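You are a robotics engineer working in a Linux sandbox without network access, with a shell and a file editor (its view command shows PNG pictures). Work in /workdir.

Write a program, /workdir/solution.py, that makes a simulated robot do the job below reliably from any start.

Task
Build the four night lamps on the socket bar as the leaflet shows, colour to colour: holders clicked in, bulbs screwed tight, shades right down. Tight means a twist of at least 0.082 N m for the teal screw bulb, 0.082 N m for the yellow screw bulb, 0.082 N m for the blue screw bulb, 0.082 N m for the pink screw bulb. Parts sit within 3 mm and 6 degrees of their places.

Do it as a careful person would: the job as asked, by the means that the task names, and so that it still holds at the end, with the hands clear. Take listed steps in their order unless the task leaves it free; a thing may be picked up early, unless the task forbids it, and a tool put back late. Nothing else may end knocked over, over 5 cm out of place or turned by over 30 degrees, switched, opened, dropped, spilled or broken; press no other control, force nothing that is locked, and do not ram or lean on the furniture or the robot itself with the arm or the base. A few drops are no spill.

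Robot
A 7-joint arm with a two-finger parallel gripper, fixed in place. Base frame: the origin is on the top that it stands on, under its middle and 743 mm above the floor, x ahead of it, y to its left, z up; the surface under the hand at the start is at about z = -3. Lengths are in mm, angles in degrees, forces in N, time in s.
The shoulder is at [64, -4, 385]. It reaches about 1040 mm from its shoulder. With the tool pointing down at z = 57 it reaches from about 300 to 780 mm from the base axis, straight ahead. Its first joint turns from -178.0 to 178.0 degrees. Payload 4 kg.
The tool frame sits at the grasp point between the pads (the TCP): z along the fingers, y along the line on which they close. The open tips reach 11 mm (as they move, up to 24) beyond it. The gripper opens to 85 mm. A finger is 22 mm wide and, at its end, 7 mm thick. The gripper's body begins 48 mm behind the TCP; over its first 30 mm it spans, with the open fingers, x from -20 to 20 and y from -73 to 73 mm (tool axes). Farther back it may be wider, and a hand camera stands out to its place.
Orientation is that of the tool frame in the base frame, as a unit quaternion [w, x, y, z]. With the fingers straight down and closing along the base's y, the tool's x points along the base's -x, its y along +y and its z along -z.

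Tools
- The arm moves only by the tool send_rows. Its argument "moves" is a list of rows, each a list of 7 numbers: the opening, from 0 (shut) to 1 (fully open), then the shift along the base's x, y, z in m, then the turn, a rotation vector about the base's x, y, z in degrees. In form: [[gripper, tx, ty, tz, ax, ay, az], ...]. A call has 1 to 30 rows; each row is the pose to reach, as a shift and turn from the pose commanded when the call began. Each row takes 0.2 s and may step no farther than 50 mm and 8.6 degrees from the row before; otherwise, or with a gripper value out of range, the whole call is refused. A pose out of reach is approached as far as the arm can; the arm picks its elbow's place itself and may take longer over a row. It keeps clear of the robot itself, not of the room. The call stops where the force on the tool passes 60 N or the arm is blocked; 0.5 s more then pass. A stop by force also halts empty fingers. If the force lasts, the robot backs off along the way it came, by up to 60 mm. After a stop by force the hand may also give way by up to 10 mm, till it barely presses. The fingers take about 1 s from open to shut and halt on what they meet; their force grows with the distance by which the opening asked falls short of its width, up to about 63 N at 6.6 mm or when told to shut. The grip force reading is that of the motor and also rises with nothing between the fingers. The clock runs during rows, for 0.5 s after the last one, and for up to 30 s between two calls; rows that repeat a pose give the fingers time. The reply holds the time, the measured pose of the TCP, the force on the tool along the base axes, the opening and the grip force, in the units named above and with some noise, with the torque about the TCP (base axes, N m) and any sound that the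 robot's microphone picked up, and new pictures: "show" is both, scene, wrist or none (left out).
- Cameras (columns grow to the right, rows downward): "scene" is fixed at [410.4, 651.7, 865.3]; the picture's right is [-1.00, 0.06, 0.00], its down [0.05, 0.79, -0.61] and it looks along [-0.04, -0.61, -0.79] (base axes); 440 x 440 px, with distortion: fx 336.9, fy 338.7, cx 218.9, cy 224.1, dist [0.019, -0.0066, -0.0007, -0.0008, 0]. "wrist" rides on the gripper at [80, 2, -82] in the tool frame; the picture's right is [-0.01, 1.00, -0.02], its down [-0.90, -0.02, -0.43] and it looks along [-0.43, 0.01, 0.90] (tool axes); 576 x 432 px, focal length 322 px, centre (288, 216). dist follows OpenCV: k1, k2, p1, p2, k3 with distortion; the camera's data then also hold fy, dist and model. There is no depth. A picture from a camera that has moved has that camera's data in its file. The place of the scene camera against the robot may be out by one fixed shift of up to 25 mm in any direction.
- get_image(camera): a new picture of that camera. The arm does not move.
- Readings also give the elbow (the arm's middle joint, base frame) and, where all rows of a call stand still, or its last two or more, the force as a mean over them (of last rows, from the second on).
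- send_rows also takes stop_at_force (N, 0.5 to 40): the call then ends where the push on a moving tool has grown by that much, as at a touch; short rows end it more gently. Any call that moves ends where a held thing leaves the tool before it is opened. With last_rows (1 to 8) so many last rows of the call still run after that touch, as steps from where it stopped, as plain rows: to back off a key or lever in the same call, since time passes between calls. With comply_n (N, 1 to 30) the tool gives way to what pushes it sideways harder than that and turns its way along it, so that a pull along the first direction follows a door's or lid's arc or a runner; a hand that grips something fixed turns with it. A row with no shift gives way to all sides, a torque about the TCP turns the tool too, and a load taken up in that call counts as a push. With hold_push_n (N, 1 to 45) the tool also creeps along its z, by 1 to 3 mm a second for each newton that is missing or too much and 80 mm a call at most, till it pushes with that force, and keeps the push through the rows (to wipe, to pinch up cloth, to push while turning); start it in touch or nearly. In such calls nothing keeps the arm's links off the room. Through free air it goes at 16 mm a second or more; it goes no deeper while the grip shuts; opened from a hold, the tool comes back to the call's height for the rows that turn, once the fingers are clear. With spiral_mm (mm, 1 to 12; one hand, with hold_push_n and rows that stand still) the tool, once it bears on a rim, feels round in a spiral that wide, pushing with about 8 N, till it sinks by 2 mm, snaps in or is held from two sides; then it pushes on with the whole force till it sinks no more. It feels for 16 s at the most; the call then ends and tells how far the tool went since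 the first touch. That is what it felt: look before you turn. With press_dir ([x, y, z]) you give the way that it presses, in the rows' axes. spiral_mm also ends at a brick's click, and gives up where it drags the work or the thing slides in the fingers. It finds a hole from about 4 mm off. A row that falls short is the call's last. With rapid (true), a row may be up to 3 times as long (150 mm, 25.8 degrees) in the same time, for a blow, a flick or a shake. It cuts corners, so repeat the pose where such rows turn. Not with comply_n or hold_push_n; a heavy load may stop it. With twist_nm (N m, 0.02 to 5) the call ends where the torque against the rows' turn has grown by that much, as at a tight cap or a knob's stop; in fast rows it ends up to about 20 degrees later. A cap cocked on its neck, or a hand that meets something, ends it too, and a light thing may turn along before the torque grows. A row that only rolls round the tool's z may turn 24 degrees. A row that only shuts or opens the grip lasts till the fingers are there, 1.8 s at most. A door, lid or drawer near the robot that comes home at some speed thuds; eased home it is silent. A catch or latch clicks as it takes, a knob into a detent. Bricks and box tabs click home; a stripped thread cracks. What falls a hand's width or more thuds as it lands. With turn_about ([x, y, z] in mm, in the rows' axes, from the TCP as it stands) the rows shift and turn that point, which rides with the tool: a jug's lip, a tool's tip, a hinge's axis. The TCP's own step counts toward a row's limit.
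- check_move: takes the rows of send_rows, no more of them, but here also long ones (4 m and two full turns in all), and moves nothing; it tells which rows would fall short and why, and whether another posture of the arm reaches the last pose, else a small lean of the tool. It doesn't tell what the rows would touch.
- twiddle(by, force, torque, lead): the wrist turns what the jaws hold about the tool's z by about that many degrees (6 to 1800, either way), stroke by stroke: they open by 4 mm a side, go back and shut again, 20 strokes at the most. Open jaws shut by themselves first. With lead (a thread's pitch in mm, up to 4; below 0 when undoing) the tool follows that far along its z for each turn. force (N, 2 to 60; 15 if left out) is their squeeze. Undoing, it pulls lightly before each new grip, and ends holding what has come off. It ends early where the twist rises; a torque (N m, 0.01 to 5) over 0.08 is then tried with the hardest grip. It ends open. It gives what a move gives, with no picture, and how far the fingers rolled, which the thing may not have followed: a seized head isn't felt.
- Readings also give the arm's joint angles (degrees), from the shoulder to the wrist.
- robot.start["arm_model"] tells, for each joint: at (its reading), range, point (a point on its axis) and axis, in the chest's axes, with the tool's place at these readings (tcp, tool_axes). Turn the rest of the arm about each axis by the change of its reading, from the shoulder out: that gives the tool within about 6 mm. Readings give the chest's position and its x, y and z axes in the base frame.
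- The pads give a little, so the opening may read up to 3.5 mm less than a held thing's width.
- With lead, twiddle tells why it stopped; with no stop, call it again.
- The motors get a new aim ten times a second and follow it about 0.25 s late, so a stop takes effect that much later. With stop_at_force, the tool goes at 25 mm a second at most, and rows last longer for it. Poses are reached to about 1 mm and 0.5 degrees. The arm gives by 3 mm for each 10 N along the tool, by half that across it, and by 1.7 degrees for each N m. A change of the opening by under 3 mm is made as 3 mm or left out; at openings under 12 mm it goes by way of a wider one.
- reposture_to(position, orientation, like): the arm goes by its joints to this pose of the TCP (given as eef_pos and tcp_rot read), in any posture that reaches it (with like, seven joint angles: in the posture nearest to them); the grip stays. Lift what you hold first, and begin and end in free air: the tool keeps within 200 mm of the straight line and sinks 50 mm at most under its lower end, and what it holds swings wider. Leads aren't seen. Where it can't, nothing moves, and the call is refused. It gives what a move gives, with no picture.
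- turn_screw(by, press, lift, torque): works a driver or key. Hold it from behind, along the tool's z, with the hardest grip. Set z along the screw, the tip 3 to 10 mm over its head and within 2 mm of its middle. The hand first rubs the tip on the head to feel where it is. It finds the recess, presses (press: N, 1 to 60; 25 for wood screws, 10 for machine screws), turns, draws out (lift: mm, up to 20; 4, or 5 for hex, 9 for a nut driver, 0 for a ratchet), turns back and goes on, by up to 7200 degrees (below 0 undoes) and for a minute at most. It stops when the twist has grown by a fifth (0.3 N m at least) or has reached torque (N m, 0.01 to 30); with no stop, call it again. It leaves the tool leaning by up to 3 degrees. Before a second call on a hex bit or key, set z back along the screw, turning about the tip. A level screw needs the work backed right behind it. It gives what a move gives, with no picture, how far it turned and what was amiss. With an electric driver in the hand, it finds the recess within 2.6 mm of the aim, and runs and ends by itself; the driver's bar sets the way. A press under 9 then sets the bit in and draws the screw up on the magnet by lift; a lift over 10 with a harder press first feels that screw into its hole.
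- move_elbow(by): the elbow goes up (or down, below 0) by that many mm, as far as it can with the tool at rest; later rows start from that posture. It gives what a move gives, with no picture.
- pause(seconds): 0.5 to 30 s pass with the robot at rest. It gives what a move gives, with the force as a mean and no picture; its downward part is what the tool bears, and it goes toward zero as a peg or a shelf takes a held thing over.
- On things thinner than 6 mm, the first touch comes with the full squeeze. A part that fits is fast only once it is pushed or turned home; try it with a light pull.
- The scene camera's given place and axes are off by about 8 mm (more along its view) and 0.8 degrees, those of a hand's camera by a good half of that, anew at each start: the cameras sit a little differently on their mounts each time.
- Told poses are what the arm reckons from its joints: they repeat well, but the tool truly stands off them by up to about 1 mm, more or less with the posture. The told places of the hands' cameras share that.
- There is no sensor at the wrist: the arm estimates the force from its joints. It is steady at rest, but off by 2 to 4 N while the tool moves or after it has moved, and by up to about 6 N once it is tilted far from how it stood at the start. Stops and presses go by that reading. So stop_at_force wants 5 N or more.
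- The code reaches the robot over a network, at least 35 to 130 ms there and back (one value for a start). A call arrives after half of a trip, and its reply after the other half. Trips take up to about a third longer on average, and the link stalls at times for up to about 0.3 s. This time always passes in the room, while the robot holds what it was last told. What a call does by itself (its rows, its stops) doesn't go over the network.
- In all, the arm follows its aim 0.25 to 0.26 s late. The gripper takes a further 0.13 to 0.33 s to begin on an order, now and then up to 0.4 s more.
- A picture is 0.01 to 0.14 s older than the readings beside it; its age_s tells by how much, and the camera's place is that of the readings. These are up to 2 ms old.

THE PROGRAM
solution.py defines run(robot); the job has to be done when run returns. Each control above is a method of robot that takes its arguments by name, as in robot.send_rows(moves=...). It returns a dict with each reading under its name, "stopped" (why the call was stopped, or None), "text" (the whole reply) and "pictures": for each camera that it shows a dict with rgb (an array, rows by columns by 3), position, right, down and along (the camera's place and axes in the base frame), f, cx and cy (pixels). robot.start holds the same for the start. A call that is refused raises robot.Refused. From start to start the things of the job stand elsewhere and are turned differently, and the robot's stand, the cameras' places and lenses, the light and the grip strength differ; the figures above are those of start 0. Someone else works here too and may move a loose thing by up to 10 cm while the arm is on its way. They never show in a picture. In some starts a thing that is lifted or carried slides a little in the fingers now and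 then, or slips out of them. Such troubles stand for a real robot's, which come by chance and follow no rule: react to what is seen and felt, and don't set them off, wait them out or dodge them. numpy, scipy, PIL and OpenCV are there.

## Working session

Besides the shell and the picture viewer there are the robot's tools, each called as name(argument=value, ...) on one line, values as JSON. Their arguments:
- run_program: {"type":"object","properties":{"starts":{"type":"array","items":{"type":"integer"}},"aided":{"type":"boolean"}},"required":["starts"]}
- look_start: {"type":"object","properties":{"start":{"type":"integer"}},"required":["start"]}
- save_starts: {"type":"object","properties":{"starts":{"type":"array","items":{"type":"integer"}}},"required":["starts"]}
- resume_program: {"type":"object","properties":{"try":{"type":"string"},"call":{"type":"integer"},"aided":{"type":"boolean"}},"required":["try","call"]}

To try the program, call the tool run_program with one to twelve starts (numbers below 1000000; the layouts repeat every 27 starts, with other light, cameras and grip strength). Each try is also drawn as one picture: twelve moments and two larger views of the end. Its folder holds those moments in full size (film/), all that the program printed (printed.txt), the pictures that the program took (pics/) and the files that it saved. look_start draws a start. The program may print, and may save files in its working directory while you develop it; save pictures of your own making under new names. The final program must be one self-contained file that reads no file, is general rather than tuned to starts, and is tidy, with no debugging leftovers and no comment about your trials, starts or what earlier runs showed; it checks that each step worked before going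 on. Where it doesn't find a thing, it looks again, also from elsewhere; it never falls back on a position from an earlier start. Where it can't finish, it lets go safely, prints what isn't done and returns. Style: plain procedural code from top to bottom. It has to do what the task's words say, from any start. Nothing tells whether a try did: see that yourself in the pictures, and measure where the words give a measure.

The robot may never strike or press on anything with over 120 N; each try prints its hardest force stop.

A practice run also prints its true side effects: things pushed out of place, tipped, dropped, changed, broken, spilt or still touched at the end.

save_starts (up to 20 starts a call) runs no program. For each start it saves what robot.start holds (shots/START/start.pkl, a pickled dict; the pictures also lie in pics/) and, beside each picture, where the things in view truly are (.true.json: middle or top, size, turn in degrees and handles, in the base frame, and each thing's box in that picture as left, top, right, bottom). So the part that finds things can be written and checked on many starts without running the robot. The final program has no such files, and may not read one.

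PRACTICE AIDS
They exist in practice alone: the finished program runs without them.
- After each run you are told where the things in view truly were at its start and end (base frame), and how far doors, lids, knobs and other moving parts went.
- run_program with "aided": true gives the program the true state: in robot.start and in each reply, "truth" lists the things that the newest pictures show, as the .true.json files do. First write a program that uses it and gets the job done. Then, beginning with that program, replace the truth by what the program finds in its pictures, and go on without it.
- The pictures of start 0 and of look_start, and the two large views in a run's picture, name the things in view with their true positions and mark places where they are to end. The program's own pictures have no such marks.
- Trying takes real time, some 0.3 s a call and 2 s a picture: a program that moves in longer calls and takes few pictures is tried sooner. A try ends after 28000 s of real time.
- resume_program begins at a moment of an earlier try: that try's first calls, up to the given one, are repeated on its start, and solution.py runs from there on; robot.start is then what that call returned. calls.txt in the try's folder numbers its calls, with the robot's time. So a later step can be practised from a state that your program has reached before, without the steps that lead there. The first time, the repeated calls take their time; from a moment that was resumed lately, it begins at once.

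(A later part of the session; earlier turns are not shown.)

run_program(starts=[1000,1001,1002,1003,1004,1005,1006,1007,1008,1009,1010,1011], aided=false)

```text
start 1000: the program ran to its end; ended at 1663 s after 903 calls; force stops 0; side effects: none; picture: runs/023_start1000/film.png
truly, at the start (base frame, mm): socket bar middle [286.0, 154.0, 14.0], turned -94.0 degrees; teal mini shade middle [263.0, -286.0, 38.0], turned -56.0 degrees; yellow mini shade middle [182.0, -146.0, 38.0], turned -103.0 degrees; blue mini shade middle [111.0, -341.0, 29.0], turned -5.0 degrees; pink mini shade middle [307.0, -211.0, 38.0], turned 7.0 degrees; teal plug-in holder middle [297.0, 405.0, 34.0], turned -100.0 degrees; teal screw bulb middle [352.0, 533.0, 11.0], turned 112.0 degrees; yellow plug-in holder middle [412.0, 384.0, 34.0], turned 80.0 degrees; yellow screw bulb middle [254.0, 493.0, 34.0], turned -97.0 degrees; blue plug-in holder middle [149.0, 403.0, 18.0], turned -64.0 degrees; blue screw bulb middle [426.0, 462.0, 34.0], turned -112.0 degrees; pink plug-in holder middle [355.0, 394.0, 34.0], turned -100.0 degrees; pink screw bulb middle [283.0, 454.0, 20.0], turned 176.0 degrees; bulb board middle [333.0, 438.0, 12.0], turned -100.0 degrees
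truly, at the end (base frame, mm): socket bar middle [287.0, 154.0, 14.0], turned -94.0 degrees; teal mini shade middle [296.0, 289.0, 74.0], turned -4.0 degrees; yellow mini shade middle [290.0, 198.0, 74.0], turned -94.0 degrees; blue mini shade middle [283.0, 109.0, 74.0], turned -4.0 degrees; pink mini shade middle [277.0, 19.0, 74.0], turned -4.0 degrees; yellow screw bulb middle [290.0, 199.0, 74.0], turned 112.0 degrees; blue screw bulb middle [284.0, 109.0, 74.0], turned 96.0 degrees; pink screw bulb middle [278.0, 19.0, 74.0], turned -65.0 degrees; night lamp leaflet middle [519.0, 97.0, 130.0], turned -101.0 degrees
truly, parts that move: brown mailer left inner wall turns from 90 (shut) to 0 (open) degrees: 0 at the start, 0 to 0 on the way, 0 at the end
All four lamps are built.

start 1001: the program ran to its end; ended at 1426 s after 778 calls; force stops 0; side effects: none; picture: runs/023_start1001/film.png
truly, at the start (base frame, mm): socket bar middle [310.0, 20.0, 12.0], turned -123.0 degrees; teal mini shade middle [7.0, -374.0, 28.0], turned 170.0 degrees; yellow mini shade middle [139.0, -217.0, 37.0], turned -128.0 degrees; blue mini shade middle [252.0, -313.0, 37.0], turned -46.0 degrees; pink mini shade middle [93.0, -305.0, 37.0], turned -54.0 degrees; teal plug-in holder middle [475.0, 238.0, 33.0], turned -125.0 degrees; teal screw bulb middle [574.0, 272.0, 33.0], turned -138.0 degrees; yellow plug-in holder middle [677.0, 95.0, 17.0], turned -179.0 degrees; yellow screw bulb middle [472.0, 343.0, 33.0], turned -18.0 degrees; blue plug-in holder middle [424.0, 274.0, 33.0], turned -125.0 degrees; blue screw bulb middle [649.0, 296.0, 9.0], turned 122.0 degrees; pink plug-in holder middle [526.0, 203.0, 33.0], turned -125.0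 degrees; pink screw bulb middle [584.0, 364.0, 9.0], turned -115.0 degrees; bulb board middle [524.0, 255.0, 10.0], turned -125.0 degrees
truly, at the end (base frame, mm): socket bar middle [311.0, 21.0, 12.0], turned -123.0 degrees; teal mini shade middle [390.0, 141.0, 75.0], turned -123.0 degrees; yellow mini shade middle [337.0, 61.0, 75.0], turned -123.0 degrees; blue mini shade middle [285.0, -19.0, 75.0], turned -33.0 degrees; pink mini shade middle [231.0, -99.0, 75.0], turned -33.0 degrees; blue screw bulb middle [285.0, -19.0, 76.0], turned 153.0 degrees; pink screw bulb middle [232.0, -99.0, 76.0], turned -41.0 degrees; night lamp leaflet middle [520.0, -149.0, 121.0], turned -133.0 degrees; shade board middle [158.0, -291.0, 1.0], turned -124.0 degrees
truly, parts that move: brown mailer left inner wall turns from 90 (shut) to 0 (open) degrees: 0 at the start, 0 to 0 on the way, 0 at the end
All four lamps are built.

start 1002: the program ran to its end; ended at 1157 s after 627 calls; force stops 0; side effects: none; picture: runs/023_start1002/film.png
truly, at the start (base frame, mm): socket bar middle [375.0, -11.0, 9.0], turned -130.0 degrees; teal mini shade middle [275.0, -260.0, 34.0], turned 125.0 degrees; yellow mini shade middle [158.0, -198.0, 34.0], turned -135.0 degrees; pink mini shade middle [155.0, -358.0, 34.0], turned -43.0 degrees; teal plug-in holder middle [533.0, 204.0, 30.0], turned -131.0 degrees; teal screw bulb middle [636.0, 227.0, 30.0], turned 67.0 degrees; yellow plug-in holder middle [553.0, 26.0, 14.0], turned -21.0 degrees; yellow screw bulb middle [589.0, 268.0, 30.0], turned -77.0 degrees; blue plug-in holder middle [486.0, 245.0, 30.0], turned -131.0 degrees; blue screw bulb middle [684.0, 186.0, 30.0], turned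 -129.0 degrees; pink plug-in holder middle [581.0, 163.0, 30.0], turned -131.0 degrees; pink screw bulb middle [541.0, 309.0, 30.0], turned -152.0 degrees; bulb board middle [585.0, 216.0, 7.0], turned -131.0 degrees
truly, at the end (base frame, mm): socket bar middle [376.0, -12.0, 9.0], turned -130.0 degrees; teal mini shade middle [470.0, 100.0, 73.0], turned 141.0 degrees; yellow mini shade middle [408.0, 25.0, 73.0], turned -130.0 degrees; blue mini shade middle [345.0, -50.0, 73.0], turned -130.0 degrees; pink mini shade middle [283.0, -123.0, 73.0], turned -40.0 degrees; teal screw bulb middle [470.0, 101.0, 73.0], turned -166.0 degrees; yellow screw bulb middle [407.0, 26.0, 73.0], turned 50.0 degrees; blue screw bulb middle [345.0, -49.0, 73.0], turned -2.0 degrees; pink screw bulb middle [283.0, -124.0, 73.0], turned -25.0 degrees; night lamp leaflet middle [557.0, -190.0, 133.0], turned -131.0 degrees; shade board middle [164.0, -273.0, -3.0], turned -131.0 degrees
truly, parts that move: brown mailer left inner wall turns from 90 (shut) to 0 (open) degrees: 0 at the start, 0 to 0 on the way, 0 at the end
All four lamps are built.

start 1003: the program ran to its end; ended at 1430 s after 792 calls; force stops 1, the hardest at 60 N; side effects: none; picture: runs/023_start1003/film.png
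truly, at the start (base frame, mm): socket bar middle [355.0, 151.0, 16.0], turned -121.0 degrees; teal mini shade middle [270.0, -251.0, 42.0], turned 83.0 degrees; yellow mini shade middle [192.0, -90.0, 42.0], turned -125.0 degrees; blue mini shade middle [85.0, -265.0, 35.0], turned -175.0 degrees; pink mini shade middle [296.0, -142.0, 42.0], turned 52.0 degrees; teal plug-in holder middle [489.0, 379.0, 38.0], turned -121.0 degrees; teal screw bulb middle [592.0, 464.0, 22.0], turned -132.0 degrees; yellow plug-in holder middle [603.0, 311.0, 38.0], turned -116.0 degrees; yellow screw bulb middle [479.0, 491.0, 39.0], turned 21.0 degrees; blue plug-in holder middle [363.0, 450.0, 20.0], turned 26.0 degrees; blue screw bulb middle [668.0, 448.0, 14.0], turned 2.0 degrees; pink plug-in holder middle [546.0, 345.0, 38.0], turned -121.0 degrees; pink screw bulb middle [536.0, 457.0, 39.0], turned 61.0 degrees; bulb board middle [541.0, 401.0, 13.0], turned -121.0 degrees; night lamp leaflet middle [571.0, 11.0, 124.0], turned -121.0 degrees
truly, at the end (base frame, mm): socket bar middle [356.0, 151.0, 16.0], turned -121.0 degrees; teal mini shade middle [436.0, 284.0, 84.0], turned 149.0 degrees; yellow mini shade middle [383.0, 196.0, 84.0], turned -121.0 degrees; blue mini shade middle [329.0, 106.0, 84.0], turned -121.0 degrees; pink mini shade middle [276.0, 18.0, 84.0], turned 59.0 degrees; teal screw bulb middle [436.0, 284.0, 84.0], turned 31.0 degrees; yellow plug-in holder middle [383.0, 195.0, 43.0], turned -121.0 degrees; yellow screw bulb middle [383.0, 195.0, 84.0], turned 93.0 degrees; blue plug-in holder middle [330.0, 107.0, 43.0], turned 59.0 degrees; blue screw bulb middle [330.0, 107.0, 84.0], turned 83.0 degrees; pink screw bulb middle [277.0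, 18.0, 84.0], turned 130.0 degrees; night lamp leaflet middle [571.0, 11.0, 124.0], turned -121.0 degrees; bulb board middle [541.0, 401.0, 13.0], turned -121.0 degrees
truly, parts that move: brown mailer left inner wall turns from 90 (shut) to 0 (open) degrees: 0 at the start, 0 to 0 on the way, 0 at the end
All four lamps are built.

start 1004: the program ran to its end; ended at 1537 s after 893 calls; force stops 0; side effects: none; picture: runs/023_start1004/film.png
truly, at the start (base frame, mm): socket bar middle [345.0, 72.0, 15.0], turned -121.0 degrees; teal mini shade middle [216.0, -394.0, 36.0], turned 118.0 degrees; yellow mini shade middle [161.0, -159.0, 40.0], turned -125.0 degrees; pink mini shade middle [325.0, -185.0, 37.0], turned -25.0 degrees; teal plug-in holder middle [472.0, 299.0, 36.0], turned -121.0 degrees; teal screw bulb middle [613.0, 402.0, 12.0], turned 66.0 degrees; yellow plug-in holder middle [665.0, 200.0, 20.0], turned 12.0 degrees; yellow screw bulb middle [463.0, 404.0, 36.0], turned -74.0 degrees; blue plug-in holder middle [419.0, 332.0, 36.0], turned -121.0 degrees; blue screw bulb middle [677.0, 273.0, 12.0], turned 7.0 degrees; pink plug-in holder middle [526.0, 267.0, 36.0], turned -121.0 degrees; pink screw bulb middle [551.0, 426.0, 12.0], turned -94.0 degrees; night lamp leaflet middle [564.0, -70.0, 130.0], turned -121.0 degrees; bulb board middle [521.0, 319.0, 13.0], turned -121.0 degrees
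truly, at the end (base frame, mm): socket bar middle [346.0, 73.0, 15.0], turned -121.0 degrees; teal mini shade middle [421.0, 199.0, 79.0], turned 150.0 degrees; yellow mini shade middle [370.0, 114.0, 79.0], turned -121.0 degrees; blue mini shade middle [321.0, 32.0, 79.0], turned -30.0 degrees; pink mini shade middle [272.0, -53.0, 79.0], turned -120.0 degrees; teal screw bulb middle [420.0, 199.0, 79.0], turned 127.0 degrees; yellow screw bulb middle [370.0, 115.0, 79.0], turned -9.0 degrees; blue screw bulb middle [321.0, 31.0, 79.0], turned 91.0 degrees; pink screw bulb middle [272.0, -53.0, 79.0], turned -24.0 degrees; night lamp leaflet middle [564.0, -70.0, 130.0], turned -121.0 degrees
truly, parts that move: brown mailer left inner wall turns from 90 (shut) to 0 (open) degrees: 0 at the start, 0 to 0 on the way, 0 at the end
All four lamps are built.

start 1005: the program ran to its end; ended at 1569 s after 824 calls; force stops 0; side effects: none; picture: runs/023_start1005/film.png
truly, at the start (base frame, mm): socket bar middle [379.0, 9.0, 11.0], turned -128.0 degrees; teal mini shade middle [76.0, -448.0, 26.0], turned -126.0 degrees; yellow mini shade middle [158.0, -191.0, 35.0], turned -134.0 degrees; blue mini shade middle [2.0, -346.0, 26.0], turned 59.0 degrees; pink mini shade middle [257.0, -282.0, 35.0], turned 81.0 degrees; teal plug-in holder middle [544.0, 207.0, 30.0], turned -130.0 degrees; teal screw bulb middle [724.0, 273.0, 7.0], turned 96.0 degrees; yellow plug-in holder middle [703.0, 72.0, 15.0], turned -116.0 degrees; yellow screw bulb middle [551.0, 306.0, 31.0], turned -178.0 degrees; blue plug-in holder middle [499.0, 245.0, 30.0], turned -130.0 degrees; blue screw bulb middle [787.0, 169.0, 8.0], turned -12.0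 degrees; pink plug-in holder middle [589.0, 169.0, 30.0], turned -130.0 degrees; pink screw bulb middle [650.0, 314.0, 7.0], turned 135.0 degrees; bulb board middle [592.0, 218.0, 8.0], turned -130.0 degrees
truly, at the end (base frame, mm): socket bar middle [380.0, 9.0, 11.0], turned -128.0 degrees; teal mini shade middle [464.0, 118.0, 71.0], turned -37.0 degrees; yellow mini shade middle [409.0, 46.0, 71.0], turned -38.0 degrees; blue mini shade middle [353.0, -27.0, 71.0], turned 52.0 degrees; pink mini shade middle [297.0, -100.0, 71.0], turned 53.0 degrees; teal screw bulb middle [464.0, 118.0, 71.0], turned -165.0 degrees; yellow screw bulb middle [409.0, 46.0, 71.0], turned -139.0 degrees; blue screw bulb middle [353.0, -27.0, 71.0], turned 44.0 degrees; pink screw bulb middle [297.0, -99.0, 71.0], turned 33.0 degrees; night lamp leaflet middle [569.0, -170.0, 118.0], turned -118.0 degrees
truly, parts that move: brown mailer left inner wall turns from 90 (shut) to 0 (open) degrees: 0 at the start, 0 to 0 on the way, 0 at the end
teal shade: it did not come up
yellow shade: the arm did not get there (stopped in row 6: the held thing left the tool)
yellow shade: there is no way to grip it just now
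yellow shade: it did not come up
All four lamps are built.

start 1006: the program ran to its end; ended at 1522 s after 803 calls; force stops 0; side effects: none; picture: runs/023_start1006/film.png
truly, at the start (base frame, mm): socket bar middle [241.0, 232.0, 7.0], turned -90.0 degrees; teal mini shade middle [311.0, -141.0, 33.0], turned 166.0 degrees; yellow mini shade middle [197.0, -54.0, 33.0], turned -94.0 degrees; blue mini shade middle [244.0, -293.0, 23.0], turned 172.0 degrees; pink mini shade middle [325.0, -40.0, 33.0], turned -95.0 degrees; teal plug-in holder middle [246.0, 502.0, 28.0], turned -91.0 degrees; teal screw bulb middle [289.0, 676.0, 4.0], turned -171.0 degrees; yellow plug-in holder middle [428.0, 518.0, 11.0], turned 104.0 degrees; yellow screw bulb middle [184.0, 588.0, 28.0], turned 150.0 degrees; blue plug-in holder middle [183.0, 503.0, 28.0], turned -91.0 degrees; blue screw bulb middle [499.0, 583.0, 4.0], turned 169.0 degrees; pink plug-in holder middle [309.0, 501.0, 28.0], turned -91.0 degrees; pink screw bulb middle [230.0, 678.0, 4.0], turned 131.0 degrees; bulb board middle [278.0, 544.0, 5.0], turned -91.0 degrees
truly, at the end (base frame, mm): socket bar middle [241.0, 232.0, 7.0], turned -90.0 degrees; teal mini shade middle [242.0, 379.0, 71.0], turned 180.0 degrees; yellow mini shade middle [241.0, 282.0, 71.0], turned -90.0 degrees; blue mini shade middle [241.0, 184.0, 71.0], turned 180.0 degrees; pink mini shade middle [240.0, 87.0, 71.0], turned -92.0 degrees; teal screw bulb middle [242.0, 379.0, 71.0], turned -113.0 degrees; yellow screw bulb middle [241.0, 282.0, 71.0], turned 125.0 degrees; blue screw bulb middle [241.0, 184.0, 71.0], turned 25.0 degrees; pink screw bulb middle [240.0, 86.0, 71.0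], turned 85.0 degrees; night lamp leaflet middle [500.0, 223.0, 114.0], turned -83.0 degrees; bulb board middle [278.0, 544.0, 5.0], turned -91.0 degrees
truly, parts that move: brown mailer left inner wall turns from 90 (shut) to 0 (open) degrees: 0 at the start, 0 to 0 on the way, 0 at the end
teal shade: it has moved
All four lamps are built.

start 1007: the program ran to its end; ended at 1675 s after 1012 calls; force stops 0; side effects: none; picture: runs/023_start1007/film.png
truly, at the start (base frame, mm): socket bar middle [270.0, 190.0, 9.0], turned -103.0 degrees; teal mini shade middle [327.0, -118.0, 34.0], turned 82.0 degrees; yellow mini shade middle [175.0, -86.0, 34.0], turned -104.0 degrees; blue mini shade middle [160.0, -305.0, 25.0], turned -116.0 degrees; pink mini shade middle [301.0, -251.0, 34.0], turned -13.0 degrees; teal plug-in holder middle [300.0, 454.0, 29.0], turned -100.0 degrees; teal screw bulb middle [381.0, 612.0, 6.0], turned 39.0 degrees; yellow plug-in holder middle [488.0, 427.0, 13.0], turned -75.0 degrees; yellow screw bulb middle [253.0, 547.0, 30.0], turned 26.0 degrees; blue plug-in holder middle [239.0, 465.0, 29.0], turned -100.0 degrees; blue screw bulb middle [510.0, 510.0, 6.0], turned 99.0 degrees; pink plug-in holder middle [360.0, 444.0, 29.0], turned -100.0 degrees; pink screw bulb middle [314.0, 537.0, 30.0], turned -121.0 degrees; bulb board middle [337.0, 490.0, 6.0], turned -100.0 degrees
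truly, at the end (base frame, mm): socket bar middle [270.0, 190.0, 9.0], turned -103.0 degrees; teal mini shade middle [302.0, 330.0, 71.0], turned 77.0 degrees; yellow mini shade middle [280.0, 237.0, 72.0], turned -103.0 degrees; blue mini shade middle [259.0, 143.0, 71.0], turned -103.0 degrees; pink mini shade middle [237.0, 50.0, 72.0], turned -13.0 degrees; teal screw bulb middle [302.0, 330.0, 72.0], turned 97.0 degrees; yellow screw bulb middle [281.0, 237.0, 72.0], turned 91.0 degrees; blue screw bulb middle [259.0, 144.0, 72.0], turned 80.0 degrees; pink screw bulb middle [238.0, 51.0, 72.0], turned -56.0 degrees; night lamp leaflet middle [506.0, 145.0, 127.0], turned -98.0 degrees; bulb board middle [337.0, 490.0, 6.0], turned -100.0 degrees
truly, parts that move: brown mailer left inner wall turns from 90 (shut) to 0 (open) degrees: 0 at the start, 0 to 0 on the way, 0 at the end
looking round: no free way for the arm
All four lamps are built.

start 1008: the program ran to its end; ended at 1454 s after 752 calls; force stops 0; side effects: none; picture: runs/023_start1008/film.png
truly, at the start (base frame, mm): socket bar middle [345.0, 204.0, 12.0], turned -92.0 degrees; teal mini shade middle [347.0, -240.0, 37.0], turned 57.0 degrees; yellow mini shade middle [245.0, -80.0, 37.0], turned -102.0 degrees; blue mini shade middle [154.0, -279.0, 28.0], turned 113.0 degrees; pink mini shade middle [397.0, -77.0, 37.0], turned -14.0 degrees; teal plug-in holder middle [356.0, 461.0, 32.0], turned -98.0 degrees; teal screw bulb middle [417.0, 603.0, 9.0], turned -175.0 degrees; yellow plug-in holder middle [476.0, 444.0, 32.0], turned 82.0 degrees; yellow screw bulb middle [308.0, 551.0, 33.0], turned 9.0 degrees; blue plug-in holder middle [199.0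, 509.0, 16.0], turned 120.0 degrees; blue screw bulb middle [475.0, 559.0, 18.0], turned -85.0 degrees; pink plug-in holder middle [416.0, 453.0, 32.0], turned -98.0 degrees; night lamp leaflet middle [596.0, 173.0, 138.0], turned -100.0 degrees; bulb board middle [392.0, 497.0, 10.0], turned -98.0 degrees
truly, at the end (base frame, mm): socket bar middle [345.0, 202.0, 12.0], turned -93.0 degrees; teal mini shade middle [351.0, 342.0, 74.0], turned 88.0 degrees; yellow mini shade middle [347.0, 250.0, 74.0], turned -93.0 degrees; blue mini shade middle [343.0, 156.0, 74.0], turned 177.0 degrees; pink mini shade middle [340.0, 63.0, 74.0], turned -3.0 degrees; teal screw bulb middle [352.0, 343.0, 74.0], turned 4.0 degrees; yellow screw bulb middle [347.0, 250.0, 74.0], turned 112.0 degrees; blue screw bulb middle [343.0, 156.0, 74.0], turned 84.0 degrees; pink screw bulb middle [339.0, 63.0, 74.0], turned -11.0 degrees; night lamp leaflet middle [596.0, 173.0, 138.0], turned -100.0 degrees
truly, parts that move: brown mailer left inner wall turns from 90 (shut) to 0 (open) degrees: 0 at the start, 0 to 0 on the way, 0 at the end
All four lamps are built.

start 1009: the program ran to its end; ended at 1417 s after 819 calls; force stops 0; side effects: none; picture: runs/023_start1009/film.png
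truly, at the start (base frame, mm): socket bar middle [340.0, -20.0, 14.0], turned -133.0 degrees; teal mini shade middle [179.0, -411.0, 39.0], turned -124.0 degrees; yellow mini shade middle [140.0, -253.0, 39.0], turned -137.0 degrees; blue mini shade middle [64.0, -471.0, 30.0], turned -81.0 degrees; pink mini shade middle [285.0, -290.0, 36.0], turned 44.0 degrees; teal plug-in holder middle [621.0, 88.0, 35.0], turned 44.0 degrees; teal screw bulb middle [672.0, 267.0, 10.0], turned 7.0 degrees; yellow plug-in holder middle [533.0, 178.0, 35.0], turned 44.0 degrees; yellow screw bulb middle [550.0, 282.0, 35.0], turned -8.0 degrees; blue plug-in holder middle [414.0, 288.0, 18.0], turned 83.0 degrees; blue screw bulb middle [693.0, 216.0, 11.0], turned 135.0 degrees; pink plug-in holder middle [577.0, 133.0, 35.0], turned -136.0 degrees; pink screw bulb middle [594.0, 237.0, 35.0], turned 1.0 degrees; bulb board middle [586.0, 185.0, 11.0], turned -136.0 degrees; night lamp leaflet middle [553.0, -217.0, 138.0], turned -130.0 degrees
truly, at the end (base frame, mm): socket bar middle [340.0, -20.0, 14.0], turned -133.0 degrees; teal mini shade middle [440.0, 88.0, 78.0], turned -136.0 degrees; yellow mini shade middle [374.0, 16.0, 77.0], turned -133.0 degrees; blue mini shade middle [307.0, -55.0, 77.0], turned -43.0 degrees; pink mini shade middle [241.0, -126.0, 78.0], turned -44.0 degrees; teal screw bulb middle [440.0, 87.0, 78.0], turned -47.0 degrees; yellow screw bulb middle [374.0, 16.0, 78.0], turned -23.0 degrees; blue screw bulb middle [307.0, -55.0, 78.0], turned 4.0 degrees; pink screw bulb middle [241.0, -126.0, 78.0], turned -15.0 degrees; night lamp leaflet middle [553.0, -217.0, 138.0], turned -130.0 degrees; shade board middle [144.0, -333.0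, 2.0], turned -133.0 degrees
truly, parts that move: brown mailer left inner wall turns from 90 (shut) to 0 (open) degrees: 0 at the start, 0 to 0 on the way, 0 at the end
All four lamps are built.

start 1010: the program ran to its end; ended at 1553 s after 922 calls; force stops 0; side effects: none; picture: runs/023_start1010/film.png
truly, at the start (base frame, mm): socket bar middle [398.0, 83.0, 11.0], turned -122.0 degrees; teal mini shade middle [324.0, -231.0, 36.0], turned 71.0 degrees; yellow mini shade middle [190.0, -153.0, 36.0], turned -123.0 degrees; blue mini shade middle [133.0, -278.0, 36.0], turned 58.0 degrees; pink mini shade middle [227.0, -303.0, 36.0], turned 171.0 degrees; teal plug-in holder middle [512.0, 328.0, 30.0], turned -120.0 degrees; teal screw bulb middle [603.0, 367.0, 31.0], turned -176.0 degrees; yellow plug-in holder middle [542.0, 153.0, 15.0], turned 55.0 degrees; yellow screw bulb middle [501.0, 427.0, 31.0], turned -117.0 degrees; blue plug-in holder middle [461.0, 358.0, 30.0], turned -120.0 degrees; blue screw bulb middle [755.0, 286.0, 8.0], turned 174.0 degrees; pink plug-in holder middle [563.0, 298.0, 30.0], turned -120.0 degrees; pink screw bulb middle [552.0, 397.0, 31.0], turned 142.0 degrees; night lamp leaflet middle [606.0, -51.0, 134.0], turned -122.0 degrees
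truly, at the end (base frame, mm): socket bar middle [399.0, 83.0, 11.0], turned -122.0 degrees; teal mini shade middle [472.0, 200.0, 71.0], turned 58.0 degrees; yellow mini shade middle [424.0, 123.0, 71.0], turned -122.0 degrees; blue mini shade middle [375.0, 45.0, 71.0], turned 58.0 degrees; pink mini shade middle [326.0, -33.0, 71.0], turned 148.0 degrees; teal screw bulb middle [473.0, 201.0, 71.0], turned -134.0 degrees; yellow screw bulb middle [423.0, 122.0, 71.0], turned -76.0 degrees; blue screw bulb middle [375.0, 45.0, 71.0], turned 2.0 degrees; pink screw bulb middle [326.0, -33.0, 71.0], turned -165.0 degrees; night lamp leaflet middle [606.0, -51.0, 134.0], turned -122.0 degrees
blue shade: it has moved
All four lamps are built.

start 1011: the program ran to its end; ended at 1524 s after 808 calls; force stops 0; side effects: none; picture: runs/023_start1011/film.png
truly, at the start (base frame, mm): socket bar middle [295.0, 133.0, 12.0], turned -100.0 degrees; teal mini shade middle [309.0, -161.0, 35.0], turned 141.0 degrees; yellow mini shade middle [197.0, -158.0, 35.0], turned -106.0 degrees; blue mini shade middle [8.0, -304.0, 27.0], turned 151.0 degrees; pink mini shade middle [294.0, -313.0, 35.0], turned -149.0 degrees; teal plug-in holder middle [335.0, 377.0, 31.0], turned -102.0 degrees; teal screw bulb middle [414.0, 400.0, 17.0], turned -110.0 degrees; yellow plug-in holder middle [448.0, 286.0, 16.0], turned 81.0 degrees; yellow screw bulb middle [294.0, 464.0, 31.0], turned 50.0 degrees; blue plug-in holder middle [278.0, 388.0, 31.0], turned -102.0 degrees; blue screw bulb middle [499.0, 476.0, 10.0], turned 7.0 degrees; pink plug-in holder middle [391.0, 365.0, 31.0], turned -102.0 degrees; pink screw bulb middle [376.0, 505.0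, 9.0], turned 142.0 degrees; night lamp leaflet middle [553.0, 65.0, 128.0], turned -101.0 degrees; shade board middle [240.0, -223.0, 1.0], turned -102.0 degrees
truly, at the end (base frame, mm): socket bar middle [299.0, 139.0, 12.0], turned -101.0 degrees; teal mini shade middle [324.0, 270.0, 70.0], turned 169.0 degrees; yellow mini shade middle [307.0, 182.0, 70.0], turned -101.0 degrees; blue mini shade middle [290.0, 95.0, 70.0], turned 169.0 degrees; pink mini shade middle [272.0, 8.0, 70.0], turned -101.0 degrees; teal screw bulb middle [325.0, 270.0, 70.0], turned -137.0 degrees; yellow screw bulb middle [307.0, 182.0, 70.0], turned -43.0 degrees; blue screw bulb middle [290.0, 96.0, 70.0], turned 68.0 degrees; pink screw bulb middle [272.0, 8.0, 70.0], turned -10.0 degrees; night lamp leaflet middle [553.0, 65.0, 128.0], turned -101.0 degrees
All four lamps are built.
```

```bash
cd /workdir; cp solution.py dev/final_023.py; ls runs/023_start1011 runs/023_start1011/film | head -40; sed -n 1,40p runs/023_start1007/calls.txt | cut -c1-150; grep -c . runs/023_start1011/calls.txt; grep -n "spiral" runs/023_start1011/calls.txt | cut -c1-200
```

```text
runs/023_start1011:
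calls.txt
film
film.png
pics
printed.txt
solution.py

runs/023_start1011/film:
00_0s.png
01_44s.png
02_113s.png
03_161s.png
04_233s.png
05_364s.png
06_503s.png
07_777s.png
08_911s.png
09_1066s.png
10_1316s.png
11_1524s.png
1 5.3 s send_rows
2 5.3 s get_image
3 7.3 s send_rows
4 7.4 s get_image
5 9.7 s send_rows
6 9.8 s get_image
7 12.6 s send_rows
8 12.6 s get_image
9 14.4 s send_rows
10 14.5 s get_image
11 16.3 s send_rows
12 16.3 s get_image
13 18.1 s send_rows
14 18.1 s get_image
15 19.9 s send_rows
16 20.0 s get_image
17 21.8 s send_rows
18 21.8 s get_image
19 23.6 s send_rows
20 23.6 s get_image
21 25.4 s send_rows
22 25.5 s get_image
23 35.4 s send_rows
24 37.3 s move_elbow
25 40.6 s send_rows
26 40.7 s get_image
27 44.9 s send_rows
28 44.9 s get_image
29 47.2 s send_rows
30 47.2 s get_image
31 51.2 s send_rows
32 53.8 s send_rows
33 55.1 s send_rows
34 56.7 s send_rows
35 58.3 s send_rows
36 61.3 s send_rows
37 61.3 s get_image
38 63.3 s send_rows
39 63.3 s get_image
40 65.7 s send_rows
808
```

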